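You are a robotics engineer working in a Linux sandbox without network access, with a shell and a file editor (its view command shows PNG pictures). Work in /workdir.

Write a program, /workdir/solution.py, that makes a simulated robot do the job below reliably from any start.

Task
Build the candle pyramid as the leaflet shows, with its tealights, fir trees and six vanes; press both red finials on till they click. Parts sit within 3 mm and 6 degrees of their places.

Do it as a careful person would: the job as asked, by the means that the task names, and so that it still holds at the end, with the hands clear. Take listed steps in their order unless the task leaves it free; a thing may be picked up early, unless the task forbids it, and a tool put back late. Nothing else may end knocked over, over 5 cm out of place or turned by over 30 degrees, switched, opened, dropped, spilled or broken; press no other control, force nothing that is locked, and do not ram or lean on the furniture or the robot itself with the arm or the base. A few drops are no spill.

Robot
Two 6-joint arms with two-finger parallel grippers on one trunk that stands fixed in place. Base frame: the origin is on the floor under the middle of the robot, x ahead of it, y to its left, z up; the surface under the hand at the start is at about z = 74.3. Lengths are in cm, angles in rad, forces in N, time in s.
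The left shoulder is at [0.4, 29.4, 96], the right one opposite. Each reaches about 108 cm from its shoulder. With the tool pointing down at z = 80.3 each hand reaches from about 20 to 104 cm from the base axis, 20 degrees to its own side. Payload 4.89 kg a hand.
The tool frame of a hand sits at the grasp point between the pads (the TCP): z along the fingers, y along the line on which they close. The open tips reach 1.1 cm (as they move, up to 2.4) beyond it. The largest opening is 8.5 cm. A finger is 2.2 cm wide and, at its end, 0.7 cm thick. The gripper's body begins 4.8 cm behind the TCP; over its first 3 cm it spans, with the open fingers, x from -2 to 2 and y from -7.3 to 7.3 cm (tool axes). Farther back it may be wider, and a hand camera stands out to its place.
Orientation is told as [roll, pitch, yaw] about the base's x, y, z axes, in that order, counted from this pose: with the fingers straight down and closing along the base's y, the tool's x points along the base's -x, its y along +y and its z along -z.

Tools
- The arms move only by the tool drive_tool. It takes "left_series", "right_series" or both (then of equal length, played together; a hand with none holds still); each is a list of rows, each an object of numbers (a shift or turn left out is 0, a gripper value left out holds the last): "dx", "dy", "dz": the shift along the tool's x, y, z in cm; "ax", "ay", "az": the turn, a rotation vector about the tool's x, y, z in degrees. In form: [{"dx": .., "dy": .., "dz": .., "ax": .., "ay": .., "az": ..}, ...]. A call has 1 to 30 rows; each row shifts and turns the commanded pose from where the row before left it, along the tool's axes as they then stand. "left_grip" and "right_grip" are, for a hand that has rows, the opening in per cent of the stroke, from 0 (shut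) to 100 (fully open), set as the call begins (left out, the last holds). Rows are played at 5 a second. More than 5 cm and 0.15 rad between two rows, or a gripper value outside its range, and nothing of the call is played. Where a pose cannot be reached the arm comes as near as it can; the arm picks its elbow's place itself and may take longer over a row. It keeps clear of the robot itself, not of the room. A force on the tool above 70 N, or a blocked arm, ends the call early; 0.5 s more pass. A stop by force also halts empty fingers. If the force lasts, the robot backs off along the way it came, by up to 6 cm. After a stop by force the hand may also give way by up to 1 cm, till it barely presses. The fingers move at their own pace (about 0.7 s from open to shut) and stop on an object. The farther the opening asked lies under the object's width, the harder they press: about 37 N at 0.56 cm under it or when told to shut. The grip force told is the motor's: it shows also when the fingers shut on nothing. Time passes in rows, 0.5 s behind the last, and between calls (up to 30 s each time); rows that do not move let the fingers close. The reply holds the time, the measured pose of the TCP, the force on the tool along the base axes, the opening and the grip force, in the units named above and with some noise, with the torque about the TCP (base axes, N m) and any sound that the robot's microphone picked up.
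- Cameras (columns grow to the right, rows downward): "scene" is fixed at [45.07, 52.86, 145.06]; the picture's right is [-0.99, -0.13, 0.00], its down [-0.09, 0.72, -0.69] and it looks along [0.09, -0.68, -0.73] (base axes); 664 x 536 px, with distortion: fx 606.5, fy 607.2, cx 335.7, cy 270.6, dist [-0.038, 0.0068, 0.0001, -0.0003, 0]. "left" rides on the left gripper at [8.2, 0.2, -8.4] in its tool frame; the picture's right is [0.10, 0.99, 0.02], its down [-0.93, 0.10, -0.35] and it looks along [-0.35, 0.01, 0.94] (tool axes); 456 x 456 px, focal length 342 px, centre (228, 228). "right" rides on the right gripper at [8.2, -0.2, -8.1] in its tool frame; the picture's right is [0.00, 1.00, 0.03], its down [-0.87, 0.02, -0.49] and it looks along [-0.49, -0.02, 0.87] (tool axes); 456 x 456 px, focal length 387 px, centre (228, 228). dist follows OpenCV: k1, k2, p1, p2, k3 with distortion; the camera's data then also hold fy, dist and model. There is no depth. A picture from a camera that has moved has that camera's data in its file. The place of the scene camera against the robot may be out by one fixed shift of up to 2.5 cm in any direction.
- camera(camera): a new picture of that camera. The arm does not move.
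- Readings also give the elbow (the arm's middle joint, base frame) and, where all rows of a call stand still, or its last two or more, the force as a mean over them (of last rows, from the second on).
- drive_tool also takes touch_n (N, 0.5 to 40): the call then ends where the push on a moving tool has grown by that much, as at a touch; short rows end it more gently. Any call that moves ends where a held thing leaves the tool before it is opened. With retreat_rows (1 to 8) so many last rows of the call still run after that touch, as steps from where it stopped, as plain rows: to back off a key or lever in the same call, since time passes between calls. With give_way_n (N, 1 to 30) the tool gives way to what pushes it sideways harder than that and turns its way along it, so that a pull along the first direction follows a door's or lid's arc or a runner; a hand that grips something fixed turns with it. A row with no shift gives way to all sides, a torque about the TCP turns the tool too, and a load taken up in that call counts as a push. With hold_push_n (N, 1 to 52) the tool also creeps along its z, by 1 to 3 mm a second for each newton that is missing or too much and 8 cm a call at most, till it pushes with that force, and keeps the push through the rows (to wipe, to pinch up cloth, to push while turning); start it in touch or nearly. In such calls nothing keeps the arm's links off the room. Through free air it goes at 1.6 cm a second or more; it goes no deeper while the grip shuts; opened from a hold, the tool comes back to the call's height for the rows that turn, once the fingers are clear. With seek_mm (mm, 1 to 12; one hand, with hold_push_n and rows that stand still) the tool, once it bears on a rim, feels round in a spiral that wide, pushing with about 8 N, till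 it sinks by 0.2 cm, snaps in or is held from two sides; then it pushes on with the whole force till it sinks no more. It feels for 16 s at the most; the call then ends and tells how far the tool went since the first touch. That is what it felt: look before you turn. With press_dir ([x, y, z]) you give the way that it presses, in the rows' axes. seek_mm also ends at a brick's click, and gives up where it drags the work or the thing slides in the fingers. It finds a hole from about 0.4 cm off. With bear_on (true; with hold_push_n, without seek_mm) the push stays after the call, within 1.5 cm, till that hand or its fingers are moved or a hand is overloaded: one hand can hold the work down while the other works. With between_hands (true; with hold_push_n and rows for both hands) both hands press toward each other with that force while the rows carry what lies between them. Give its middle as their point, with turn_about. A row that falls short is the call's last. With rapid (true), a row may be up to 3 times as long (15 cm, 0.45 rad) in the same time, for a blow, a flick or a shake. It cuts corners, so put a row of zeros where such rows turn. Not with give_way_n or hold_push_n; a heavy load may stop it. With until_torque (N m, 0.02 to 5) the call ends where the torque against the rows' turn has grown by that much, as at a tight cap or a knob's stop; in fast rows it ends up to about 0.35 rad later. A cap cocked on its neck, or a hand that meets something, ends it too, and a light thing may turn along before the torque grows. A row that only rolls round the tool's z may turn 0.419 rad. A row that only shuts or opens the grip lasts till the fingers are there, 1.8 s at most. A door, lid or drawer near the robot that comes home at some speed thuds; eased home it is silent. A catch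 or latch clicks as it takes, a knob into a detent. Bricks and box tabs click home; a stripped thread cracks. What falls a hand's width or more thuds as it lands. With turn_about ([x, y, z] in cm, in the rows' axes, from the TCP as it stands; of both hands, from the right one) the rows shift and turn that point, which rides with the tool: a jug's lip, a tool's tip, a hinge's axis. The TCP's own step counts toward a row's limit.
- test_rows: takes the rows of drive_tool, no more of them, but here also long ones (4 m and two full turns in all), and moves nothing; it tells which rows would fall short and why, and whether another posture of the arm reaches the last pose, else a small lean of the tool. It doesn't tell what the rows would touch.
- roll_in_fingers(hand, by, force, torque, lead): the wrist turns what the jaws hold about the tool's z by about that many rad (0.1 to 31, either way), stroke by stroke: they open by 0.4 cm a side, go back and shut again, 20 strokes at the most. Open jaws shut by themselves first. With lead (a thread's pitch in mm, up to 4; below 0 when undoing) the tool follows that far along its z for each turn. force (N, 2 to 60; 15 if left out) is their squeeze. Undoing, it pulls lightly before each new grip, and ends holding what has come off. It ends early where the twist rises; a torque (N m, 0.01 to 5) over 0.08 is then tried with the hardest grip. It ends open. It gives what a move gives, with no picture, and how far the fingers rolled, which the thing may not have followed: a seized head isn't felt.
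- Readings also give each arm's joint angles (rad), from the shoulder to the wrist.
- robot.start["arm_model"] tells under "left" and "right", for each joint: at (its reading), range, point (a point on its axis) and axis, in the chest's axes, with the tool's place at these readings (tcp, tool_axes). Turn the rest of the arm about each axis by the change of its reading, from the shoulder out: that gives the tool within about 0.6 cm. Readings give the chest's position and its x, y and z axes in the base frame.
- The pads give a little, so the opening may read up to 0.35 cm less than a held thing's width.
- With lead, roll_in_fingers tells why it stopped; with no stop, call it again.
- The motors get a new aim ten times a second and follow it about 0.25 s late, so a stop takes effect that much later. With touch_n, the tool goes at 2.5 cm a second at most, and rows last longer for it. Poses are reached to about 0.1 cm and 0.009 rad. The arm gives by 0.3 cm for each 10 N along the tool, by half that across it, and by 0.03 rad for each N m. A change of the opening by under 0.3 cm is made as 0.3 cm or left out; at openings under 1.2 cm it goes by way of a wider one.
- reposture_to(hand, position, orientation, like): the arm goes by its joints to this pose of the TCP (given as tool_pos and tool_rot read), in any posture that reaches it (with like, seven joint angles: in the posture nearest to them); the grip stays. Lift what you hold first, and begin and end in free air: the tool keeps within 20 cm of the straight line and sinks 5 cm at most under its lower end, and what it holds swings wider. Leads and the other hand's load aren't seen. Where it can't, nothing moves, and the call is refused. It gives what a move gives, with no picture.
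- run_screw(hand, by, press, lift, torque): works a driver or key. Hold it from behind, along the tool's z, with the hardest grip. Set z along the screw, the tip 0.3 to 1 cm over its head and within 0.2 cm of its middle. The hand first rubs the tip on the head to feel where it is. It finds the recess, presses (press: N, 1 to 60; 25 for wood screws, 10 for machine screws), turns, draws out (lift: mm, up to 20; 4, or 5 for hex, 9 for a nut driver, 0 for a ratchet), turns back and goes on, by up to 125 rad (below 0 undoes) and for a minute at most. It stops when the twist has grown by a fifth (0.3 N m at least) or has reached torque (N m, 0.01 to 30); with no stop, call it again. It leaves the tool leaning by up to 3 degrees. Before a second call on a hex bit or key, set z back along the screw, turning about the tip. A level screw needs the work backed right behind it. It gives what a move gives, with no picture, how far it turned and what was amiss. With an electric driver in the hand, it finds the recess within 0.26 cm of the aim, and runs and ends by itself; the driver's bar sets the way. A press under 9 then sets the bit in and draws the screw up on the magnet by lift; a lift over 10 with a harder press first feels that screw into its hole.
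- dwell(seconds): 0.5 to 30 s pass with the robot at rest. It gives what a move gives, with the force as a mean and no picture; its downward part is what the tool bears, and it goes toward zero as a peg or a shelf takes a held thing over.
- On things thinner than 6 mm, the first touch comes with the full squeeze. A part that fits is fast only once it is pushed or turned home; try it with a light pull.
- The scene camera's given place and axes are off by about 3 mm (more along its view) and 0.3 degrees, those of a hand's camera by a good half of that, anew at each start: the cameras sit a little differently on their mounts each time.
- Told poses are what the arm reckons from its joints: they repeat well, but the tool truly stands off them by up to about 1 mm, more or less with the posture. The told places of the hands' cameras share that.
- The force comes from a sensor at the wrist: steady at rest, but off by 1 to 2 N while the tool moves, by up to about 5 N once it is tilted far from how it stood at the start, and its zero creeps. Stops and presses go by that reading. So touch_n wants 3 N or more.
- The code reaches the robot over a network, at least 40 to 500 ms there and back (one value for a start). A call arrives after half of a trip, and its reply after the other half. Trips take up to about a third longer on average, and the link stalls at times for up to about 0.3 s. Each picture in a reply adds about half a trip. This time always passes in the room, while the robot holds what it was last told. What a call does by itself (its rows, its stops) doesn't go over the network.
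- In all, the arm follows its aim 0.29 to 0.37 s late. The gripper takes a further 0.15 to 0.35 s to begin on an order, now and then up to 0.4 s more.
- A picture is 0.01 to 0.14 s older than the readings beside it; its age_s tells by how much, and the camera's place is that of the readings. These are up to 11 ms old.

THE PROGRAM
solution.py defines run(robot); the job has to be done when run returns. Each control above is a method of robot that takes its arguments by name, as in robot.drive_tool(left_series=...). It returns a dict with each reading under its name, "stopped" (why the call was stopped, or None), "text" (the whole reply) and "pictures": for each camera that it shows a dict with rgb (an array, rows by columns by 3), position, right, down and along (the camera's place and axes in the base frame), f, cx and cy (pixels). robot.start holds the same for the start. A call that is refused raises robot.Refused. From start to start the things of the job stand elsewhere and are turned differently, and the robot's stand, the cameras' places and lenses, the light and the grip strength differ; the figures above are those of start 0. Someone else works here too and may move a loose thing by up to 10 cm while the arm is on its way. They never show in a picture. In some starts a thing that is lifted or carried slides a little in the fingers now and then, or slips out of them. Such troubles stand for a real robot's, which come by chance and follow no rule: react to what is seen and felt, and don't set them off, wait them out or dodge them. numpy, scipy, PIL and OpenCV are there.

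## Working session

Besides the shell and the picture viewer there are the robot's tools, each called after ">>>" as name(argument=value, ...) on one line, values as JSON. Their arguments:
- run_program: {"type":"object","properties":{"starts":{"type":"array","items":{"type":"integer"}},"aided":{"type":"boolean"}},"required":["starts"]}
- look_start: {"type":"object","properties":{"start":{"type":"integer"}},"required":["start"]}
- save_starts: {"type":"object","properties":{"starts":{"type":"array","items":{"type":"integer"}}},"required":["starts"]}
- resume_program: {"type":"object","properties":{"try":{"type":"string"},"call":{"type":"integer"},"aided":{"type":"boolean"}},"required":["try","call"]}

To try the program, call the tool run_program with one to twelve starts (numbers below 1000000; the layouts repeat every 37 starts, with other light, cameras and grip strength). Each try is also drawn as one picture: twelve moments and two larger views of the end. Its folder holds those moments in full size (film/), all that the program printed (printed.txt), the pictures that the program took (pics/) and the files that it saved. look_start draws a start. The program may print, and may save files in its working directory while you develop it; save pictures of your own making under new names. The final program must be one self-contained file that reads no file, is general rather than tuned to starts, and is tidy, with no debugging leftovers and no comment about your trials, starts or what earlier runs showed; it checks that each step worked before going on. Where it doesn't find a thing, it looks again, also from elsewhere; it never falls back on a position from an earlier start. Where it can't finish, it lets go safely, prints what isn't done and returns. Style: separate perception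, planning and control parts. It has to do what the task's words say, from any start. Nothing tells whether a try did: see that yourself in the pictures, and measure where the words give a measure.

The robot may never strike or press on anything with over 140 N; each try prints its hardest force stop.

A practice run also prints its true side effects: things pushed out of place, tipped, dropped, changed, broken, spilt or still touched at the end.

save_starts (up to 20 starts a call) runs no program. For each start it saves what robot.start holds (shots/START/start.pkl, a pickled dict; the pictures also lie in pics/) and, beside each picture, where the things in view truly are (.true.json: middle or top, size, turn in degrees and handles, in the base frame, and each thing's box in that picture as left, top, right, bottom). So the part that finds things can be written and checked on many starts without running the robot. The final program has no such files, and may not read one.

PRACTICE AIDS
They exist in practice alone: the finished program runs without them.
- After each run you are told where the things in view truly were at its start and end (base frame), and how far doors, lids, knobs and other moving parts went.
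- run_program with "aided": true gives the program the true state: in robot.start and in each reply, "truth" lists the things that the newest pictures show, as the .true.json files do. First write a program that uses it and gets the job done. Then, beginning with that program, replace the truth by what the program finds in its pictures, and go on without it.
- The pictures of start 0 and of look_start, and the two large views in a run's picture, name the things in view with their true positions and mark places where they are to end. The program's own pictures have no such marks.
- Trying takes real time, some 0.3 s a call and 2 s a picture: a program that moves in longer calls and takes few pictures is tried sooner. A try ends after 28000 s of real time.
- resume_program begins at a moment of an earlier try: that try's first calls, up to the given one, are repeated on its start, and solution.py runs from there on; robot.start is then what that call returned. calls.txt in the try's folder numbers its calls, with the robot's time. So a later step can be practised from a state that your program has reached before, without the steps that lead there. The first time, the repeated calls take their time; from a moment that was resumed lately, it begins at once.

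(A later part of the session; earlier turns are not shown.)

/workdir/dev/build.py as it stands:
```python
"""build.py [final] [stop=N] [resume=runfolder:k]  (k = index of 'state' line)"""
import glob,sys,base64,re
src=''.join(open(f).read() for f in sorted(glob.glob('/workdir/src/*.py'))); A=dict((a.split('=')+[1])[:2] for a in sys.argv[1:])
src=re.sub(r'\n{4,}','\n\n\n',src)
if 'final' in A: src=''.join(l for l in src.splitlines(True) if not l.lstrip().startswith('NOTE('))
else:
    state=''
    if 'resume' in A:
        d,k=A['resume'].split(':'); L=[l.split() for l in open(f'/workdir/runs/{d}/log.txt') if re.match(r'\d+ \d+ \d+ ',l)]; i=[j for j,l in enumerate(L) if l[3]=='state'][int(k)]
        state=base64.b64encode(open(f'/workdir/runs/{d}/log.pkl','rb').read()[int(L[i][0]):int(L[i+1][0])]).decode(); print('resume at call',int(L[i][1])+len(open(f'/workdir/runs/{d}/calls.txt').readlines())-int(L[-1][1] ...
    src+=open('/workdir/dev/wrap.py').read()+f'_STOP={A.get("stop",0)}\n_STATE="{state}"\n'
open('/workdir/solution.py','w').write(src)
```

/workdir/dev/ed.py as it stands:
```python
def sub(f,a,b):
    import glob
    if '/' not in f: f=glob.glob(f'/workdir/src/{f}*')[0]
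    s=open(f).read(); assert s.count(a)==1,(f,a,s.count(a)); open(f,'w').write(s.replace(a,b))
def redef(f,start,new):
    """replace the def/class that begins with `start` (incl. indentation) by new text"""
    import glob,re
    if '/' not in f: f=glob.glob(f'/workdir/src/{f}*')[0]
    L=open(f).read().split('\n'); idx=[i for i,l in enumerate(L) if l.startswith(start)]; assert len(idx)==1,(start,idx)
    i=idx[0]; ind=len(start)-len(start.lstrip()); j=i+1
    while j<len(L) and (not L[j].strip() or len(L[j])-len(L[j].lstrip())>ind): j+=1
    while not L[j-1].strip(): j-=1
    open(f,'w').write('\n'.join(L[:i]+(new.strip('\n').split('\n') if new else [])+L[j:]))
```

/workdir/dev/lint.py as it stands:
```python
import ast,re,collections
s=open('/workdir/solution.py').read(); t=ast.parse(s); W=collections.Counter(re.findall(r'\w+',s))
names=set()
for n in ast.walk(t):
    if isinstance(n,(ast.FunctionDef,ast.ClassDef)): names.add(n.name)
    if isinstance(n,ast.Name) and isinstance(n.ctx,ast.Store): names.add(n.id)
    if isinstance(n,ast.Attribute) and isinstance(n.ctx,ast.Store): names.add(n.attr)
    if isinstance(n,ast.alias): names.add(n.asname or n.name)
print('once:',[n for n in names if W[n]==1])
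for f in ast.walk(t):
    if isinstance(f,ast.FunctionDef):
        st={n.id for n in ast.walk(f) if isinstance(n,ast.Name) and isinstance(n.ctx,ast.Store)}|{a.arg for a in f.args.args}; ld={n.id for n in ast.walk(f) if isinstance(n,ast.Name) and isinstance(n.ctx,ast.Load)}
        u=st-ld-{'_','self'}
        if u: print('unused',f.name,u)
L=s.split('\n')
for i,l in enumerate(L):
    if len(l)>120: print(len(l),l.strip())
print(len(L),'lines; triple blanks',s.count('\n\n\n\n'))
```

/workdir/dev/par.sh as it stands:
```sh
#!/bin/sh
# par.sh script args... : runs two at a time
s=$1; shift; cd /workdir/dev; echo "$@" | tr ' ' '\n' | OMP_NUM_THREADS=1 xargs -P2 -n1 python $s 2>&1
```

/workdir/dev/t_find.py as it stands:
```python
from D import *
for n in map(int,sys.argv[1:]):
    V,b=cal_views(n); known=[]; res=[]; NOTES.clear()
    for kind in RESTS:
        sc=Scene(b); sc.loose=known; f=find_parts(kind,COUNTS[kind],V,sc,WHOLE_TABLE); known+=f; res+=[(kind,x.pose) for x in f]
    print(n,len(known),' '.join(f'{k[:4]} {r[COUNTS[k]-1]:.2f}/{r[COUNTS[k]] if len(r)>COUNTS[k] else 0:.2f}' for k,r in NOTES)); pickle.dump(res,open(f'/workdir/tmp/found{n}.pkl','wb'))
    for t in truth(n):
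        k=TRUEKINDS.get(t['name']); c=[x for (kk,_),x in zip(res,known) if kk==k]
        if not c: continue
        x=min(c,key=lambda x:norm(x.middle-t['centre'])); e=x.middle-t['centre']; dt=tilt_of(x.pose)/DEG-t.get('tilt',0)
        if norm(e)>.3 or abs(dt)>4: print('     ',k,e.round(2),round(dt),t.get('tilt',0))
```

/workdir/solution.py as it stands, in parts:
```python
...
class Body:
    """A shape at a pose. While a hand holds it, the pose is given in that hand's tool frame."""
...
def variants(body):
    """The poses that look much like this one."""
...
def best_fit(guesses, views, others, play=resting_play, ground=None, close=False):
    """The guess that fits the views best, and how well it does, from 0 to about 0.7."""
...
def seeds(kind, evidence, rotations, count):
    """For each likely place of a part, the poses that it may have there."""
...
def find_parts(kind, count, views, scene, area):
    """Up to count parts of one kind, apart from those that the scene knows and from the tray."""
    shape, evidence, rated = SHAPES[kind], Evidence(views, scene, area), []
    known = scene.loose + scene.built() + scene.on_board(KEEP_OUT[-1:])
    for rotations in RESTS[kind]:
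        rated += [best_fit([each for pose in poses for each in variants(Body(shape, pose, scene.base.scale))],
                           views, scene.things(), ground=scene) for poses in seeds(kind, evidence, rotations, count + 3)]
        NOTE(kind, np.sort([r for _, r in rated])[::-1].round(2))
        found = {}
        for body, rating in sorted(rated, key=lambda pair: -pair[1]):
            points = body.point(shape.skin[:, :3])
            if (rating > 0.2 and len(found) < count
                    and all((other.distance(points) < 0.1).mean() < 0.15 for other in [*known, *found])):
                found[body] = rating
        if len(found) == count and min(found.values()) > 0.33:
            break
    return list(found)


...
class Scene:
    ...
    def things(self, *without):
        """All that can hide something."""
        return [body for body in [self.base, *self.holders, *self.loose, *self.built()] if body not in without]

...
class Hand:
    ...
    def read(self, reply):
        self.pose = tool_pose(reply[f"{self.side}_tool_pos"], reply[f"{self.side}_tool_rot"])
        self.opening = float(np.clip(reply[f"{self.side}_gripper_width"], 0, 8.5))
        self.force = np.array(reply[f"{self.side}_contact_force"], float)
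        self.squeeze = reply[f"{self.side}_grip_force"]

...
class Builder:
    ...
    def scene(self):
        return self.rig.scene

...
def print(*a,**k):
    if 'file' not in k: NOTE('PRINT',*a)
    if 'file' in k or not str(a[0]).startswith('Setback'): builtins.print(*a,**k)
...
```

```bash
cd /workdir && grep -v route runs/041_start1249/log.txt | awk '$3>=1850 && $3<=1965' | cut -c1-170; echo; grep -v route runs/041_start2003/log.txt | awk '$3>=1070 && $3<=1165' | cut -c1-170; echo;  grep -v route runs/041_start1365/log.txt | awk '$3>=2090 && $3<=2200' | cut -c1-190
```

```text
1876962 862 1852 miss [0.01 -0.01 -0.06]
1877143 863 1855 felt False 1.65 -0.05 [-0.90 5.20 1.30]
1877375 867 1859 refit vane 0.46 [0.04 -0.11 0.06] [0.03 3.45 -2.67] hub 0.58 [-0.05 -0.06 0.01] [-0.81 0.60 -1.84]
1885352 867 1859 placed vane [0.12 0.00 0.08] [-0.38 2.83 0.41]
1885597 867 1859 placed vane [0.12 0.00 0.08] [-0.38 2.83 0.41]
1885842 867 1859 placed vane [0.12 0.00 0.08] [-0.38 2.83 0.41]
1886087 867 1859 state
1935489 873 1873 inspected vane 0.43 0.16 64.13
1943037 873 1873 pickup vane right 15.53 0.23 53.03 [37.23 -55.16 76.87]
1943346 877 1888 there vane 0.84 0.93 0.45
1943519 877 1888 checked
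1953775 880 1895 gripped False 0.23 0.32 60.70 [7.90 -2.00 14.70]
1954009 882 1897 refit vane 0.41 [-0.01 -0.08 -0.14] [-0.88 3.63 -4.71]
1960789 882 1897 PRINT Setback: no place to hand the vane over.
1960854 882 1897 PRINT Setback: no place to hand the vane over.
1960919 882 1897 PRINT Setback: no place to hand the vane over.
1961152 898 1925 vane [0.54 0.08 0.08 0.06]
1961341 898 1925 collected {}
1973690 904 1937 inspected vane 0.57 0.10 71.72
1981238 904 1937 pickup vane right 4.55 0.23 46.35 [57.80 -40.03 77.15]
1981547 908 1949 checked
1991803 911 1956 gripped False 0.23 0.29 61.30 [-1.00 -0.30 0.60]
1992037 913 1958 refit vane 0.62 [0.03 -0.38 -0.11] [0.55 -2.21 4.10]

1157683 510 1076 gripped False 1.86 1.80 14.60 [0.30 0.30 -0.10]
1157917 512 1078 refit finial 0.53 [-0.20 0.05 0.21] [0.52 -3.26 0.02]
1164758 517 1105 PRINT Setback: the finial needs another grip.
1164945 528 1120 finial [0.30]
1165112 528 1120 collected {}
1176240 534 1130 inspected finial 0.49 0.04 91.76
1183798 534 1130 pickup finial left 6.91 1.86 21.76 [32.22 26.36 78.01]
1184107 537 1138 there finial 0.84 0.95 0.46
1184282 537 1138 checked
1193441 540 1145 gripped False 1.86 1.80 14.10 [0.60 -2.20 -0.30]
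1193675 542 1147 refit finial 0.39 [-0.06 -0.05 -0.04] [-0.11 0.67 0.00]

2162437 970 2096 gripped False 0.23 0.28 77.90 [3.00 -0.30 -0.90]
2162671 973 2099 refit vane 0.42 [-0.14 -0.16 -0.09] [0.65 1.97 -2.47]
2169617 986 2132 refit vane 0.51 [0.19 0.08 0.02] [-1.29 -2.13 2.26] hub 0.46 [0.19 -0.13 0.00] [0.30 0.36 -3.03]
2178595 987 2135 PRINT Setback: the vane is not over its place.
2178701 990 2146 turning hub -90.00 17
2178881 993 2150 refit hub 0.21 [-0.24 0.13 0.28] [3.23 8.99 -7.02]
2185675 993 2150 PRINT Setback: the hub is not clearly seen in its place.
2185917 1006 2173 pyramid 0.60 [-0.02 -0.05 -0.00]
2198057 1008 2177 turning hub -75.00 15
2198237 1012 2186 refit hub 0.50 [-0.09 -0.09 -0.05] [-0.22 2.56 5.00]
2205032 1015 2193 gripped False 1.64 1.65 54.80 [-0.20 0.70 -0.10]
```

```bash
cd /workdir && cat src/60_grasps.py
```

```text
APPROACH, SHOVE, TURNING_COST, REGRIP_COST = 4.5, 3.0, 3.0, 16.0


@dataclass(eq=False)
class Grasp:
    """A tool pose in a part's frame, the width between the pads, and a cost in seconds.

    Where the pads meet the part's faces at an angle, normal is that of the faces.
    """
    tool: np.ndarray
    width: float
    cost: float
    gap: float = 1.0
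    normal: np.ndarray = None

    @property
    def opening(self):
        return self.width + self.gap

    @property
    def held(self):
        """The part's pose in the tool frame once the pads have squared it up."""
        normal = EY if self.normal is None else self.normal @ self.tool[:3, :3]
        return about(tip_reach(self.width) * EZ, turn_onto(normal, np.sign(normal[1]) * EY)) @ inverse(self.tool)


def pinches(tips, closing, approach, width, cost, gap=1.0, normal=None):
    """The two grasps, half a turn apart, that put the middle of the finger tips at a point."""
    origin = np.asarray(tips) - tip_reach(width) * unit(approach)
    return [Grasp(frame(origin, side * closing, approach), width, cost, gap, normal) for side in (1, -1)]


def with_narrow(grasps):
    """The grasps, and each of them again with the fingers hardly wider than the part."""
    return grasps + [replace(grasp, cost=grasp.cost + 5, gap=0.5) for grasp in grasps]


def leaning_pinches(scale, half_width, height, costs, x=0.0, deeper=0.0, beyond=np.inf, gap=1.0):
    """Grasps across a part's y axis, by their lean from its z axis (costs maps degrees to cost).

    The pads' lowest corner is at the given height, and they reach no more than so far beyond
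    the axis, which leaves room for the ground under a lying part.
    """
    grasps = []
    for degrees, cost in costs.items():
        sine, cosine, side = np.sin(abs(degrees) * DEG), np.cos(degrees * DEG), -1 if degrees < 0 else 1
        corner = np.interp(abs(degrees), (0, 15, 30, 60, 90), (-1.1, -0.6, -0.3, 0.3, 0.8)) + deeper * sine
        corner = min(corner, scale * beyond - 2.2 * max(cosine, 0))
        tips = [scale * x + side * (corner + 1.1 * cosine), 0, scale * height + 1.1 * sine]
        grasps += pinches(tips, EY, [side * sine, 0, -cosine], 2 * scale * half_width, cost, gap)
    return grasps


def blade_pinches(scale, x, y, degrees, depth, cost, twist=0, gap=1.0):
    """Grasps on a blade's faces, from the given direction in its plane, past a point by depth."""
    blade = BLADE @ shift(x, y, 0) @ turn(EX * twist * DEG)
    approach = -blade[:3, :3] @ heading(degrees * DEG)
    tips = scale * blade[:3, 3] + depth * approach
    return pinches(tips, blade[:3, 2], approach, 0.24 * scale, cost, gap, BLADE[:3, 2])


def vane_pickups(vane):
    """Grasps that lift a vane as it lies: by the blade's faces, the block, the blade's edges, or block and tenon."""
    scale, grasps, leans = vane.scale, [], (0, 20, -20, 38, -38)
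    for edge, lean, twist, depth in itertools.product((1, -1), leans, (0, 12, -12, 24, -24), (0.55, 0.1)):
        grasps += blade_pinches(scale, 2.5, edge * 0.6, edge * (90 + lean), depth,
                                4.3 - 6 * depth + abs(twist) / 8 + abs(lean) / 20, twist, 0.9 + abs(twist) / 50)
    for end, lean, twist, depth in itertools.product((1, -1), leans, (0, 15, -15), (0.6, 0.2)):
        block = shift(scale * np.array([0.15, 0, 0.9])) @ turn(EX * twist * DEG) @ turn(EY * lean * DEG)
        grasps += pinches(apply(block, [-1.1, 0, -end * depth]), block[:3, 1], -end * block[:3, 2], 1.1 * scale,
                          2.4 - 4 * depth + abs(twist) / 8 + abs(lean) / 20, 1.1 + abs(twist) / 50, EY)
    for face, x, lean, twist, depth in itertools.product((1, -1), (2.9, 3.8), leans, (0, 12, -12), (0.6, 0.3)):
        blade = shift(scale * apply(BLADE, x * EX)) @ turn(EX * (BLADE_PITCH + twist * DEG)) @ turn(EY * lean * DEG)
        tips = apply(blade, [-1.1, 0, -face * (depth + abs(twist) / 45)])
        grasps += pinches(tips, blade[:3, 1], -face * blade[:3, 2], 2 * scale * blade_half_width(x),
                          5 + x - 3 * depth + abs(twist) / 8 + abs(lean) / 20)
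    down = -unit(vane.pose[2, :3] * [0, 1, 1])
    if abs(down[1]) > 0.9:
        across = cross(EX, down)
        corners = scale * np.vstack(vane.shape.hulls[:2])
        ends = (corners @ across).min(), (corners @ across).max()
        tips = np.mean(ends) * across + ((corners @ down).max() - 0.15) * down
        grasps += pinches(tips, across, -vane.pose[2, :3], ends[1] - ends[0], 4.5, normal=EZ)
    return grasps


@lru_cache(maxsize=None)
def grasps_of(kind, scale):
    """The grasps with which a part can be put into the pyramid."""
    lean = lambda *sizes, **options: leaning_pinches(scale, *sizes, **options)
    if kind == "tealight":
        return with_narrow(lean(1.85, 0.72, {0: 0, 15: 2, 30: 5}))
    if kind == "turntable":
        return (lean(0.666, 5.5, {40: 0.5, 55: 0, 70: 1, 90: 3}, deeper=0.8)
                + lean(0.285, 17.2, {0: 3, 20: 3, 40: 4}, deeper=0.8))
    if kind == "tree":
        return (lean(1.147, 1.15, {25: 0.5, 35: 0, 45: 0.3, 55: 1})
                + with_narrow(lean(1.147, 1.0, {55: 4, 65: 3, 75: 3, 90: 4, 105: 5}, beyond=0.95)))
    if kind == "post":
        return (lean(0.958, 11.7, {0: 0, 15: 0.3, 30: 0.6, 45: 1}) + lean(0.862, 7.5, {45: 1.5, 60: 1.5}, deeper=0.5)
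                + lean(0.862, 7.5, {60: 3, 75: 3, 90: 4}, beyond=0.8))
    if kind == "crossbar":
        return [grasp for x, cost in ((3.5, 0), (5, 0.5), (6.5, 2), (2.5, 1.5))
                for grasp in lean(1.237, 0.1, {k: cost + abs(k) / 15 for k in (0, 20, -20, 40, -40)}, x=x)]
    if kind == "finial":
        return with_narrow(lean(0.92, 0.12, {0: 0, 30: 4, 50: 3, 60: 1, 70: 0, 80: 0.3, 90: 1, 105: 3}, beyond=0.75)
                           + lean(0.81, 1.3, {75: 9, 90: 8, 105: 9}, beyond=0.6))
    if kind == "hub":
        return lean(0.844, 1.6, {0: 0, 15: 0.5, 30: 1, 45: 2})
    return [grasp for degrees in (-20, 0, 20, 40, 60)
            for grasp in blade_pinches(scale, 6.1, 0, degrees, 1.1, abs(degrees - 10) / 20) if grasp.tool[2, 0] > 0]


def held_by_end(vane):
    """Whether a held vane has the fingers at the end of its blade, where they keep clear of the hub."""
    return inverse(vane.pose)[0, 3] > 5


def free_grasps(vane, opening):
    """The grasps on the end of a held vane that keep clear of the hand that holds it."""
    taker, giver = hand_spheres(1.5), hand_spheres(round(opening + 1, 1))
    return [grasp for grasp in grasps_of("vane", vane.scale)
            if (sphere_gaps(apply(vane.pose @ grasp.tool, taker[:, :3]), taker[:, 3], giver[:, :3], giver[:, 3])
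                > np.where(taker[:, 3] > 1, 2.0, 0.5)).all()]


def symmetries(kind):
    """The turns about its z axis that leave a part as it is."""
    return np.array([turn(EZ * angle * DEG) for angle in range(0, 360, {"vane": 360, "crossbar": 180}.get(kind, 15))])


def working_costs(hand, tools, width, gap, lift, scene, without=()):
    """The cost of working at each tool pose, backing off from it and lifting; inf if it can't be.

    The fingers stand at the width there, and wider by the gap.
    """
    kinematics = hand.kinematics
    stages = np.array([tools @ shift(0, 0, -back) for back in (0, 1.5, APPROACH)] + [shift(0, 0, lift) @ tools, tools])
    slack = kinematics.slack(stages).reshape(len(stages), -1).min(0)
    costs, reached = np.full(len(tools), np.inf), slack > 0.06
    if reached.any():
        opened, radii = kinematics.spheres(stages[:3, reached], width + gap)
        centres = np.vstack([opened, kinematics.spheres(stages[3:, reached], width)[0]])
        room, floor = (clearances(bodies, centres, radii, 1.0).reshape(len(stages), reached.sum(), -1).min((0, 2))
                       for bodies in (scene.things(*without), scene.furniture()))
        _, pitch, roll, spin, _, _ = kinematics.solve(tools[reached]).T
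        posture = 0.3 * spin ** 2 + roll ** 2 + 2 * np.maximum(pitch, 0) + 15 * np.maximum(0.35 - slack[reached], 0)
        elbow_room = sphere_gaps(centres[:reached.sum(), radii > 3], radii[radii > 3], *hand.neighbour).min(1)
        clear = (np.minimum(room, floor) > 0.03) & (elbow_room > 6)
        costs[reached] = np.where(clear, posture + 8 * (1 - room) ** 3, np.inf)
    return costs


def lift_of(kind):
    """How far above its seat a part is brought in."""
    return {"crossbar": 8.6}.get(kind, JOINTS[kind][2] + 1.2)


@dataclass
class Placing:
    """A seat, the tool pose there, and the angle by which the seat's carrier has to be turned first."""
    cost: float
    seat: Seat
    tool: np.ndarray
    turn: float


def best_placing(hand, kind, tool, width, scene, shunned=()):
    """The best way to put a part on a free seat with a grasp."""
    seats, options = scene.free_seats(kind), []
    carrier, step = seats[0].carrier, {"tree": 45, "vane": 15}.get(kind, 360)
    home = carrier.pose
    for angle in wrap(np.arange(0, 360, step) * DEG):
        if options and min(option.cost for option in options) < TURNING_COST + abs(angle):
            continue
        scene.move(carrier, home @ turn(EZ * angle))
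        tools = np.vstack([seat.pose @ symmetries(kind) @ tool for seat in seats])
        costs = working_costs(hand, tools, width, 0.9, lift_of(kind), scene) + shunning(tools, shunned)
        best = costs.argmin()
        options.append(Placing(costs[best] + bool(angle) * (TURNING_COST + abs(angle)),
                               seats[best * len(seats) // len(tools)], tools[best], angle))
    scene.move(carrier, home)
    return min(options, key=lambda option: option.cost)




@dataclass
class Pickup:
    cost: float
    part: Body
    hand: Hand
    grasp: Grasp
    tool: np.ndarray


def pickups(part, hands, grasps, scene, shunned=()):
    """For each hand and grasp the best way to close on the part, where there is one."""
    for hand, grasp in itertools.product(hands, grasps):
        tools = part.pose @ symmetries(part.kind) @ grasp.tool
        tools = tools[tools[:, 2, 2] < (-0.5 if part.kind == "vane" else 0.1)]
        if len(tools):
            costs = grasp.cost + working_costs(hand, tools, grasp.width, grasp.gap, 4, scene, [part])
            costs += shunning(tools, shunned) + 0.04 * abs(tools[:, 1, 3] - hand.rest[1, 3])
            costs += (0 if part.kind == "vane" else 6) * abs(tools[:, 2, 1])
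            if np.isfinite(costs.min()):
                yield Pickup(costs.min(), part, hand, grasp, tools[costs.argmin()])


def plan_pickup(parts, kind, hands, scene, shunned=()):
    """The best way to take up one of the parts, keeping off tool poses that failed before.

    A grasp that can't put the part in will do for moving it to where a better one is possible.
    """
    @lru_cache(maxsize=None)
    def afterwards(hand, grasp):
        if kind == "vane":
            choices = free_grasps(Body(SHAPES[kind], grasp.held, scene.base.scale), grasp.width)
            return REGRIP_COST / (1 + len(choices)) ** 2
        return min(best_placing(hand, kind, grasp.tool, grasp.width, scene).cost, REGRIP_COST)

    best, options = None, []
    for part in parts:
        grasps = vane_pickups(part) if kind == "vane" else grasps_of(kind, part.scale)
        options += pickups(part, hands, grasps, scene, shunned)
    for option in sorted(options, key=lambda each: each.cost):
        if best and option.cost >= best.cost:
            break
        option.cost += afterwards(option.hand, option.grasp)
        best = min(best or option, option, key=lambda each: each.cost)
    if not best:
        raise Hemmed(f"no way to take up a {kind}") if parts else Setback(f"a {kind} is not to be found")
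    return best


def plan_shove(part, hands, scene, shunned):
    """A hand and two poses between which its shut fingers push a part out to where there is more room."""
    skin, ways = part.shape.skin, heading(np.arange(0, 360, 15) * DEG)
    surface = part.point(skin[::len(skin) // 200 + 1, :3])
    moved = surface + np.linspace(0, SHOVE, 6)[:, None, None, None] * ways[:, None]
    room = clearances(scene.things(part), moved, 0.0).min(-1)
    jam = np.maximum(-np.minimum(room, scene.headroom(moved).min(-1)), 0)
    way_costs = 20 * (jam.max(0) - jam[0]) + scene.fall_cost(moved[-1].mean(1)) - 2 * room[-1]
    chance, count, options = np.random.default_rng(len(shunned)), 3000, []
    for hand in hands:
        picks, spots = chance.integers(len(ways), size=count), chance.choice(surface, count)
        swing = hand.kinematics.solve(tool_pose(part.middle, np.zeros(3)))[0, 0]
        angles = chance.normal((swing, 0, 0, 0), (0, 0.5, 0.3, 1), (count, 4))
        starts = hand.kinematics.poses(np.c_[spots - 1.5 * ways[picks] - 0.5 * EZ, angles]) @ shift(0, 0, -tip_reach(0))
        strokes = np.array([shift((SHOVE + 0.6) / 3 * way) for way in ways])[picks]
        costs = (way_costs[picks] + 2 * abs(cross(spots - part.middle, ways[picks])[:, 2]) + spots[:, 2]
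                 + shunning(starts, shunned) + 0.3 * working_costs(hand, starts, 0, 0, 0, scene))
        ends, open_rows = starts, np.isfinite(costs)
        for _ in range(3):
            ends = strokes @ ends
            costs[open_rows] += 0.1 * working_costs(hand, ends[open_rows], 0, 0, 0, scene, [part])
        best = costs.argmin()
        options.append((costs[best] + 0.04 * abs(part.middle[1] - hand.rest[1, 3]), hand, starts[best], ends[best]))
    cost, *shove = min(options, key=lambda option: option[0])
    if not np.isfinite(cost):
        raise Setback(f"no way to get at a {part.kind}")
    return shove


def plan_pressing(finial, hands, scene, shunned):
    """A hand and a tool pose with the tips of the shut fingers on top of a finial."""
    grasps = [grasp for lean in (0, 0.15, 0.3)
              for grasp in pinches(finial.scale * FINIAL_TOP * EZ, EY, [lean, 0, -1], 0, 10 * lean, gap=0)]
    best = min(pickups(finial, hands, grasps, scene, shunned), key=lambda option: option.cost, default=None)
    if not best:
        raise Setback("no way to press a finial")
    return best.hand, best.tool


def shunning(tools, shunned):
    """An extra cost for tool poses like those that failed before."""
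    return sum(4 * np.exp(-norm((tools - pose)[:, :3, 3]) / 6 - ((tools - pose)[:, :3, :3] ** 2).sum((1, 2)))
               for pose in shunned)


def plan_handover(giver, taker, scene, shunned):
    """Where the giver shows its vane, and the grasp with which the taker gets it there."""
    vane, options = giver.load, []
    places = scene.board.point(lattice((-30, -20, 0, 20, 30), (-27, -20, -13, -5), (8, 14, 22, 36)))
    angles = DEG * lattice(range(-80, 21, 20), range(-60, 61, 20), range(-150, 151, 30))
    swings = taker.kinematics.solve([tool_pose(place, np.zeros(3)) for place in places])[:, 0]
    takes = taker.kinematics.poses(np.array([[*place, swing, *turns] for place, swing in zip(places, swings)
                                             for turns in angles]))
    takes = takes[np.minimum(*map(taker.kinematics.slack, (takes, takes @ shift(0, 0, -APPROACH)))) > 0.3]
    taking = taker.kinematics.travel(taker.pose, takes) + 1.5 * scene.fall_cost(takes[:, :3, 3] + 5 * takes[:, :3, 2])
    for grasp in free_grasps(vane, giver.opening):
        gives = takes @ inverse(vane.pose @ grasp.tool)
        costs = (grasp.cost + best_placing(taker, "vane", grasp.tool, grasp.width, scene).cost
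                 + shunning(gives, shunned) + giver.kinematics.travel(giver.pose, gives) + taking)
        costs[np.minimum(*map(giver.kinematics.slack, (gives, gives @ shift(0, 0, -APPROACH)))) < 0.15] = np.inf
        options += zip(costs, gives, takes, itertools.repeat(grasp))
    obstacles = scene.obstacles()

    def acceptable(k):
        arms = [hand.spheres([pose, pose @ shift(0, 0, -APPROACH)], 2.0)
                for hand, pose in zip((giver, taker), options[k][1:3])]
        return ((sphere_gaps(*arms[0], *arms[1])[:, arms[0][1] > 3] > 3).all()
                and all(clearances(obstacles, *arm, 5.0).min() > 4 for arm in arms))

    best = cheapest(np.array([option[0] for option in options]), acceptable, 1500)
    if best is None:
        raise Setback("no place to hand the vane over")
    return options[best][1], options[best][3]


def plan_turning(hand, rotor, angle, scene, shunned):
    """A grasp on a rotor's axis and the tool poses that turn it by the angle, or by a part of it.

    The fingers close along a pair of the hub's slots, where the vanes leave them most room.
    """
    radius, height, gap = {"hub": (0.844, 2.8, 0.55), "turntable": (0.285, 17.5, 1.0)}[rotor.kind]
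    starts = np.array([turn(EZ * degrees * DEG) for degrees in range(30, 360, 60)])
    for stroke in (angle, angle / 2, angle / 3):
        arc = np.array([turn(EZ * part) for part in np.linspace(0, stroke, int(abs(stroke) / 0.1) + 2)])
        options = []
        for grasp in leaning_pinches(rotor.scale, radius, height, {0: 0, 10: 1, 20: 2.5, 35: 5}, gap=gap):
            tools = rotor.pose @ starts[:, None] @ arc @ grasp.tool
            costs = sum(working_costs(hand, tools[:, k], grasp.width, grasp.gap, 0, scene, scene.riders(rotor))
                        for k in (0, len(arc) // 2, -1)) + shunning(tools[:, 0], shunned)
            costs[hand.kinematics.slack(tools).reshape(len(tools), -1).min(1) < 0.05] = np.inf
            options.append((grasp.cost + costs.min(), grasp, tools[costs.argmin()]))
        cost, grasp, tools = min(options, key=lambda option: option[0])
        if np.isfinite(cost):
            return grasp, tools
    raise Setback(f"no way to turn the {rotor.kind}")


def aligned(kind, pose, seat_pose):
    """The pose in which a part sits on its seat, with the least turn from how it is now."""
    if kind in ("vane", "crossbar"):
        return max(seat_pose @ symmetries(kind), key=lambda option: dot(option[:3, 0], pose[:3, 0]))
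    goal = turn_onto(pose[:3, 2], seat_pose[:3, 2]) @ pose
    goal[:3, 3] = seat_pose[:3, 3]
    return goal
```

```bash
cd /workdir && python - <<'E'
import re,glob
for f in glob.glob('src/*.py'):
    s=open(f).read(); t=re.sub(r'(?<=\S)\n{4,}','\n\n\n',s)
    if t!=s: print(f); open(f,'w').write(t)
E
python dev/build.py final && python dev/lint.py; wc -l solution.py; grep -n "NOTE\|open(\|pickle\|truth" solution.py; sed -n 1,22p solution.py; grep -n "#" solution.py | cut -c1-150; cp solution.py tmp/final_042.py; cp -r src tmp/src_042
```

```text
src/30_fit.py
src/10_geometry.py
src/60_grasps.py
src/50_kinematics.py
once: ['__getitem__']
121 views, scene.things(), ground=scene) for poses in seeds(kind, evidence, rotations, count + 3)]
2794 lines; triple blanks 0
2793 solution.py
1609:        shut = [leg for leg in legs if not is_open(*leg)]
"""Builds the candle pyramid: tealights, turntable, trees, posts, crossbar, finials, hub, vanes.

Sections: geometry, part models, perception, planning, control, and the job itself.
Lengths are in cm, angles in rad, poses are 4 x 4 matrices in the robot's base frame.
"""
import itertools
import time
from dataclasses import dataclass, replace
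from functools import cached_property, lru_cache

import cv2
import numpy as np
from scipy import ndimage
from scipy.sparse.csgraph import dijkstra
from scipy.spatial.transform import Rotation


# ============================================================================ geometry

DEG = np.pi / 180
EX, EY, EZ = np.eye(3)

18:# ============================================================================ geometry
398:# ============================================================================ part models
399:# Every part has its z axis upward as it stands in the pyramid. The whole kit shares one
400:# scale, which is measured on the base plate.
493:# In the leaflet's order: what carries each kind, its places there, and how far it slides in.
578:# ============================================================================ perception
580:# Where the paints lie in (log red/green, log blue/green), counted from the board's blue.
581:# Each entry is an ellipse: centre, radii, weight. Glare turns red into a pale pink.
840:            if body.kind in ROUND:  # Only its holes show how a round part is spun.
1025:# The ways in which each kind of part can rest, the usual ones first.
1378:# ============================================================================ planning
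2121:# ============================================================================ control
2323:# ============================================================================ the job
2325:# Views of each hand's half of the board: target, distance, direction to the camera (x counts
2326:# outward), and the wrist's spin where the calibration needs a certain one.
2419:    # ------------------------------------------------------------------------ looking
2583:    # ------------------------------------------------------------------------ handling
```

```bash
cd /workdir/dev && cat > e.py <<'E'
from ed import *
sub('40','''        rated += [best_fit([each for pose in poses for each in variants(Body(shape, pose, scene.base.scale))],
                           views, scene.things(), ground=scene) for poses in seeds(kind, evidence, rotations, count + 3)]
''','''        for poses in seeds(kind, evidence, rotations, count + 3):
            guesses = [each for pose in poses for each in variants(Body(shape, pose, scene.base.scale))]
            rated.append(best_fit(guesses, views, scene.things(), ground=scene))
''')
E
python e.py && cd .. && python dev/build.py final && python dev/lint.py && cp solution.py tmp/final_042.py && cp src/*.py tmp/src_042/ && cd dev && ./par.sh t_find.py 1 4 | cut -c1-200
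```

```text
once: ['__getitem__']
2795 lines; triple blanks 0
1 20 cros 0.70/0.24 hub 0.70/0.16 turn 0.68/0.12 post 0.44/0.12 teal 0.42/0.10 tree 0.43/0.03 fini 0.58/0.29 vane 0.46/0.05
4 20 cros 0.59/0.24 hub 0.61/0.16 turn 0.69/0.10 post 0.47/0.13 teal 0.42/0.13 tree 0.45/0.04 fini 0.64/0.24 vane 0.47/0.05
      tealight [0.03 0.06 0.31] 13 0
```

>>> run_program(starts=[2115,2227,2339,2451,2563,2675])

```text
start 2115: the program ran to its end; ended at 2013 s after 947 calls; force stops 0; side effects: none; picture: runs/042_start2115/film.png
truly, at the start (base frame, cm): red tealight middle [45.1, 15.7, 74.7], turned 31.0 degrees; red tealight middle [44.7, 6.3, 74.7], turned -96.0 degrees; red tealight middle [35.9, -2.2, 74.7], turned -83.0 degrees; red tealight middle [46.2, -4.5, 74.7], turned -162.0 degrees; turntable with spindle middle [61.6, 25.0, 84.0], turned -86.0 degrees; green fir tree middle [45.0, 22.6, 76.9], turned -160.0 degrees; green fir tree middle [51.0, 25.2, 76.9], turned 121.0 degrees; green fir tree middle [54.0, 40.3, 76.9], turned 7.0 degrees; turned post middle [61.0, 33.6, 81.7], turned 180.0 degrees; turned post middle [60.6, 39.3, 81.7], turned -86.0 degrees; brown crossbar middle [38.3, 1.5, 75.2], turned -80.0 degrees; slotted vane hub middle [65.3, -14.9, 75.8], turned -86.0 degrees; wooden vane middle [42.0, -18.8, 74.9], turned -48.0 degrees; wooden vane middle [37.6, -31.4, 74.1], turned -55.0 degrees; wooden vane middle [48.7, -20.8, 75.3], turned -84.0 degrees; wooden vane middle [45.9, -36.0, 74.4], turned -92.0 degrees
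truly, at the end (base frame, cm): red tealight middle [64.4, -1.3, 76.6], turned 16.0 degrees; red tealight middle [63.6, 10.5, 76.6], turned -61.0 degrees; red tealight middle [54.7, -1.9, 76.6], turned -39.0 degrees; red tealight middle [53.9, 9.9, 76.6], turned -118.0 degrees; turntable with spindle middle [59.2, 4.3, 84.8], turned -109.0 degrees; green fir tree middle [59.8, 1.7, 79.6], turned -122.0 degrees; green fir tree middle [61.2, 6.1, 79.6], turned 70.0 degrees; green fir tree middle [56.7, 5.2, 79.6], turned -78.0 degrees; turned post middle [58.5, 13.8, 82.1], turned 153.0 degrees; turned post middle [59.9, -5.2, 82.1], turned -128.0 degrees; brown crossbar middle [59.2, 4.3, 88.2], turned -86.0 degrees; slotted vane hub middle [59.3, 4.3, 94.5], turned 149.0 degrees; wooden vane middle [54.1, 1.4, 94.1], turned -151.0 degrees; wooden vane middle [64.5, 7.1, 94.1], turned 29.0 degrees; wooden vane middle [64.3, 1.2, 94.1], turned -31.0 degrees; wooden vane middle [54.2, 7.4, 94.1], turned 149.0 degrees
Setback: no free way for the right arm.
The pyramid is built.

start 2227: the program ran to its end; ended at 2113 s after 946 calls; force stops 0; side effects: none; picture: runs/042_start2227/film.png
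truly, at the start (base frame, cm): red tealight middle [62.5, 5.0, 75.2], turned -62.0 degrees; red tealight middle [64.6, -1.9, 75.2], turned 175.0 degrees; red tealight middle [65.2, -7.9, 75.2], turned -148.0 degrees; red tealight middle [66.8, -13.9, 75.2], turned -65.0 degrees; turntable with spindle middle [76.8, 18.9, 84.9], turned -77.0 degrees; green fir tree middle [62.9, 11.6, 77.6], turned -79.0 degrees; green fir tree middle [71.5, 13.2, 77.6], turned 151.0 degrees; green fir tree middle [69.0, 33.8, 77.6], turned 14.0 degrees; turned post middle [74.8, 27.6, 82.5], turned -107.0 degrees; turned post middle [73.4, 33.4, 82.5], turned 85.0 degrees; brown crossbar middle [58.9, -5.7, 75.8], turned 104.0 degrees; slotted vane hub middle [89.9, -30.0, 76.4], turned 120.0 degrees; wooden vane middle [63.6, -27.7, 76.2], turned -77.0 degrees; wooden vane middle [61.7, -40.1, 74.7], turned -51.0 degrees; wooden vane middle [71.2, -25.9, 76.2], turned -77.0 degrees; wooden vane middle [75.3, -35.1, 75.5], turned 116.0 degrees
truly, at the end (base frame, cm): red tealight middle [74.3, -10.0, 77.2], turned -48.0 degrees; red tealight middle [71.5, 2.0, 77.2], turned 115.0 degrees; red tealight middle [84.2, -7.8, 77.2], turned 167.0 degrees; red tealight middle [81.3, 4.3, 77.2], turned -95.0 degrees; turntable with spindle middle [77.8, -2.9, 85.8], turned -98.0 degrees; green fir tree middle [78.8, -5.5, 80.4], turned -8.0 degrees; green fir tree middle [79.6, -0.7, 80.4], turned 70.0 degrees; green fir tree middle [75.1, -2.6, 80.4], turned -8.0 degrees; turned post middle [80.0, -12.6, 83.0], turned -139.0 degrees; turned post middle [75.5, 6.8, 83.0], turned 67.0 degrees; brown crossbar middle [77.8, -2.9, 89.3], turned 103.0 degrees; slotted vane hub middle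 [77.8, -2.9, 95.9], turned -50.0 degrees; wooden vane middle [80.0, 2.9, 95.5], turned 70.0 degrees; wooden vane middle [71.7, -4.0, 95.5], turned -170.0 degrees; wooden vane middle [73.8, 1.8, 95.5], turned 130.0 degrees; wooden vane middle [81.8, -7.6, 95.5], turned -50.0 degrees
The pyramid is built.

start 2339: the program ran to its end; ended at 1870 s after 930 calls; force stops 0; side effects: none; picture: runs/042_start2339/film.png
truly, at the start (base frame, cm): red tealight middle [42.2, 9.8, 75.2], turned 92.0 degrees; red tealight middle [43.1, -0.1, 75.2], turned -145.0 degrees; red tealight middle [33.8, -4.0, 75.0], turned -165.0 degrees; red tealight middle [34.8, -10.3, 75.0], turned -154.0 degrees; turntable with spindle middle [57.8, 21.9, 84.7], turned -78.0 degrees; green fir tree middle [45.9, 18.6, 77.5], turned 179.0 degrees; green fir tree middle [49.9, 21.7, 77.5], turned 45.0 degrees; green fir tree middle [50.3, 33.5, 77.5], turned -135.0 degrees; turned post middle [56.0, 30.5, 82.4], turned -78.0 degrees; turned post middle [56.0, 34.0, 82.3], turned -154.0 degrees; brown crossbar middle [39.5, -3.5, 75.8], turned 117.0 degrees; slotted vane hub middle [69.5, -23.3, 76.4], turned -151.0 degrees; wooden vane middle [44.0, -23.5, 76.1], turned -78.0 degrees; wooden vane middle [39.2, -32.1, 74.6], turned 79.0 degrees; wooden vane middle [51.4, -21.9, 76.1], turned -78.0 degrees; wooden vane middle [54.6, -35.3, 75.7], turned -29.0 degrees
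truly, at the end (base frame, cm): red tealight middle [64.5, -4.4, 77.2], turned 92.0 degrees; red tealight middle [61.9, 7.4, 77.2], turned -151.0 degrees; red tealight middle [52.3, 5.4, 77.2], turned 159.0 degrees; turntable with spindle middle [58.4, 0.5, 85.6], turned 162.0 degrees; green fir tree middle [60.2, -1.6, 80.3], turned 43.0 degrees; green fir tree middle [55.7, -0.1, 80.3], turned 0.0 degrees; green fir tree middle [59.2, 3.1, 80.3], turned 90.0 degrees; turned post middle [56.3, 10.1, 82.8], turned -111.0 degrees; turned post middle [60.4, -9.0, 82.8], turned 103.0 degrees; brown crossbar middle [58.4, 0.6, 89.0], turned 102.0 degrees; slotted vane hub middle [58.4, 0.5, 95.4], turned 108.0 degrees; wooden vane middle [54.3, -4.0, 95.1], turned -132.0 degrees; wooden vane middle [52.5, 1.8, 95.1], turned 168.0 degrees; wooden vane middle [56.5, 6.2, 95.1], turned 108.0 degrees; wooden vane middle [64.3, -0.8, 95.0], turned -12.0 degrees; wooden vane middle [62.5, 5.0, 95.0], turned 48.0 degrees
The pyramid is built.

start 2451: the program ran to its end; ended at 1896 s after 996 calls; force stops 0; side effects: none; picture: runs/042_start2451/film.png
truly, at the start (base frame, cm): red tealight middle [39.9, 1.0, 74.8], turned -175.0 degrees; red tealight middle [41.0, -3.9, 74.8], turned 116.0 degrees; red tealight middle [41.8, -13.5, 74.8], turned 25.0 degrees; red tealight middle [42.5, -21.0, 74.8], turned 96.0 degrees; turntable with spindle middle [54.5, 13.5, 84.0], turned -82.0 degrees; green fir tree middle [38.1, 6.9, 77.0], turned 49.0 degrees; green fir tree middle [38.8, 12.3, 77.0], turned -46.0 degrees; green fir tree middle [56.6, 29.0, 77.0], turned -109.0 degrees; turned post middle [54.2, 19.8, 81.6], turned 70.0 degrees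; brown crossbar middle [34.2, -9.0, 75.3], turned 91.0 degrees; slotted vane hub middle [64.9, -33.7, 75.9], turned -162.0 degrees; wooden vane middle [32.7, -31.2, 74.2], turned -66.0 degrees; wooden vane middle [39.9, -46.5, 75.0], turned -4.0 degrees; wooden vane middle [45.5, -28.7, 75.6], turned -82.0 degrees; wooden vane middle [47.2, -40.5, 75.6], turned -82.0 degrees; wooden vane middle [52.9, -27.6, 75.6], turned -82.0 degrees
truly, at the end (base frame, cm): red tealight middle [48.0, -2.1, 76.7], turned 124.0 degrees; red tealight middle [49.7, -13.9, 76.7], turned 58.0 degrees; red tealight middle [59.4, -12.4, 76.7], turned -6.0 degrees; red tealight middle [57.6, -0.8, 76.7], turned 154.0 degrees; turntable with spindle middle [53.7, -7.3, 84.9], turned -80.0 degrees; green fir tree middle [51.1, -7.8, 79.7], turned 37.0 degrees; green fir tree middle [55.4, -9.4, 79.7], turned 16.0 degrees; green fir tree middle [54.6, -4.8, 79.7], turned -51.0 degrees; turned post middle [52.3, 2.2, 82.2], turned 33.0 degrees; turned post middle [55.1, -16.7, 82.2], turned -118.0 degrees; brown crossbar middle [53.7, -7.3, 88.2], turned 98.0 degrees; slotted vane hub middle [53.6, -7.3, 94.5], turned 88.0 degrees; wooden vane middle [58.9, -4.6, 94.2], turned 28.0 degrees; wooden vane middle [58.6, -10.5, 94.1], turned -32.0 degrees; wooden vane middle [48.6, -4.2, 94.1], turned 148.0 degrees; wooden vane middle [48.4, -10.1, 94.1], turned -152.0 degrees
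Setback: a crossbar slipped out of the fingers.
Setback: the hub is not over its place.
The pyramid is built.

start 2563: the program ran to its end; ended at 1991 s after 1003 calls; force stops 0; side effects: none; picture: runs/042_start2563/film.png
truly, at the start (base frame, cm): red tealight middle [59.6, 8.6, 76.4], turned -132.0 degrees; red tealight middle [61.4, 1.8, 76.4], turned -46.0 degrees; red tealight middle [59.6, -7.7, 76.4], turned -76.0 degrees; red tealight middle [61.1, -12.6, 76.4], turned -168.0 degrees; turntable with spindle middle [76.6, 16.7, 85.5], turned -89.0 degrees; green fir tree middle [69.2, 12.3, 78.6], turned 56.0 degrees; green fir tree middle [65.7, 19.4, 78.7], turned -125.0 degrees; green fir tree middle [74.5, 40.2, 77.8], turned 126.0 degrees; turned post middle [75.3, 22.8, 83.2], turned 151.0 degrees; turned post middle [76.3, 30.8, 83.3], turned -89.0 degrees; brown crossbar middle [54.5, -4.7, 77.0], turned 95.0 degrees; slotted vane hub middle [81.2, -33.4, 77.6], turned 113.0 degrees; wooden vane middle [55.3, -23.6, 77.3], turned -89.0 degrees; wooden vane middle [55.6, -35.5, 76.7], turned -33.0 degrees; wooden vane middle [62.6, -23.5, 77.3], turned -89.0 degrees; wooden vane middle [66.2, -34.5, 76.8], turned 17.0 degrees
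truly, at the end (base frame, cm): red tealight middle [68.6, -9.5, 78.3], turned -143.0 degrees; red tealight middle [68.3, 2.2, 78.3], turned 12.0 degrees; red tealight middle [78.2, -9.3, 78.3], turned -103.0 degrees; red tealight middle [78.0, 2.4, 78.3], turned -108.0 degrees; turntable with spindle middle [73.2, -3.6, 86.4], turned -170.0 degrees; green fir tree middle [71.2, -5.2, 81.3], turned 48.0 degrees; green fir tree middle [75.7, -4.5, 81.3], turned 50.0 degrees; green fir tree middle [72.8, -1.0, 81.3], turned 28.0 degrees; turned post middle [73.4, -13.0, 83.8], turned 122.0 degrees; turned post middle [73.1, 5.8, 83.8], turned -117.0 degrees; brown crossbar middle [73.3, -3.5, 89.7], turned 91.0 degrees; slotted vane hub middle [73.3, -3.6, 95.9], turned -90.0 degrees; wooden vane middle [68.2, -6.5, 95.6], turned -150.0 degrees; wooden vane middle [73.2, 2.3, 95.5], turned 90.0 degrees; wooden vane middle [78.3, -0.6, 95.5], turned 30.0 degrees; wooden vane middle [73.3, -9.4, 95.5], turned -90.0 degrees
Setback: a tealight is no longer where it was.
The pyramid is built.

start 2675: the program ran to its end; ended at 2199 s after 1059 calls; force stops 0; side effects: none; picture: runs/042_start2675/film.png
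truly, at the start (base frame, cm): red tealight middle [63.4, 25.4, 75.3], turned -91.0 degrees; red tealight middle [65.1, 8.6, 75.3], turned 91.0 degrees; red tealight middle [58.3, 21.6, 75.3], turned 178.0 degrees; red tealight middle [52.5, 4.0, 74.4], turned -118.0 degrees; turntable with spindle middle [79.7, 26.0, 84.4], turned -85.0 degrees; green fir tree middle [72.7, 26.8, 77.5], turned -170.0 degrees; green fir tree middle [66.3, 20.2, 77.5], turned -46.0 degrees; green fir tree middle [84.5, 45.7, 76.7], turned -41.0 degrees; turned post middle [78.9, 34.4, 82.2], turned -85.0 degrees; turned post middle [78.4, 40.1, 82.2], turned -71.0 degrees; brown crossbar middle [59.3, 5.2, 75.8], turned 98.0 degrees; slotted vane hub middle [84.4, -13.4, 76.4], turned -85.0 degrees; wooden vane middle [59.2, -17.0, 75.8], turned 51.0 degrees; wooden vane middle [63.7, -27.1, 75.7], turned 92.0 degrees; wooden vane middle [68.8, -15.3, 76.2], turned -85.0 degrees; wooden vane middle [69.9, -27.1, 76.2], turned -85.0 degrees
truly, at the end (base frame, cm): red tealight middle [83.3, 0.1, 77.2], turned -153.0 degrees; red tealight middle [82.2, 11.7, 77.2], turned 121.0 degrees; red tealight middle [73.7, -0.9, 77.2], turned 163.0 degrees; red tealight middle [72.6, 10.8, 77.2], turned -133.0 degrees; turntable with spindle middle [77.9, 5.4, 85.3], turned -56.0 degrees; green fir tree middle [80.3, 4.2, 80.1], turned -22.0 degrees; green fir tree middle [77.7, 8.0, 80.1], turned -110.0 degrees; green fir tree middle [75.7, 3.9, 80.1], turned 42.0 degrees; turned post middle [77.0, 14.8, 82.6], turned -109.0 degrees; turned post middle [78.9, -4.0, 82.6], turned -96.0 degrees; brown crossbar middle [77.9, 5.4, 88.6], turned 96.0 degrees; slotted vane hub middle [78.0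, 5.4, 94.8], turned 19.0 degrees; wooden vane middle [72.4, 3.5, 94.5], turned -161.0 degrees; wooden vane middle [76.8, -0.3, 94.5], turned -101.0 degrees; wooden vane middle [73.6, 9.3, 94.5], turned 139.0 degrees; wooden vane middle [79.1, 11.1, 94.5], turned 79.0 degrees
Setback: the grip missed.
Setback: a tealight is not where it was.
Setback: the turntable is not over its place.
The pyramid is built.
```

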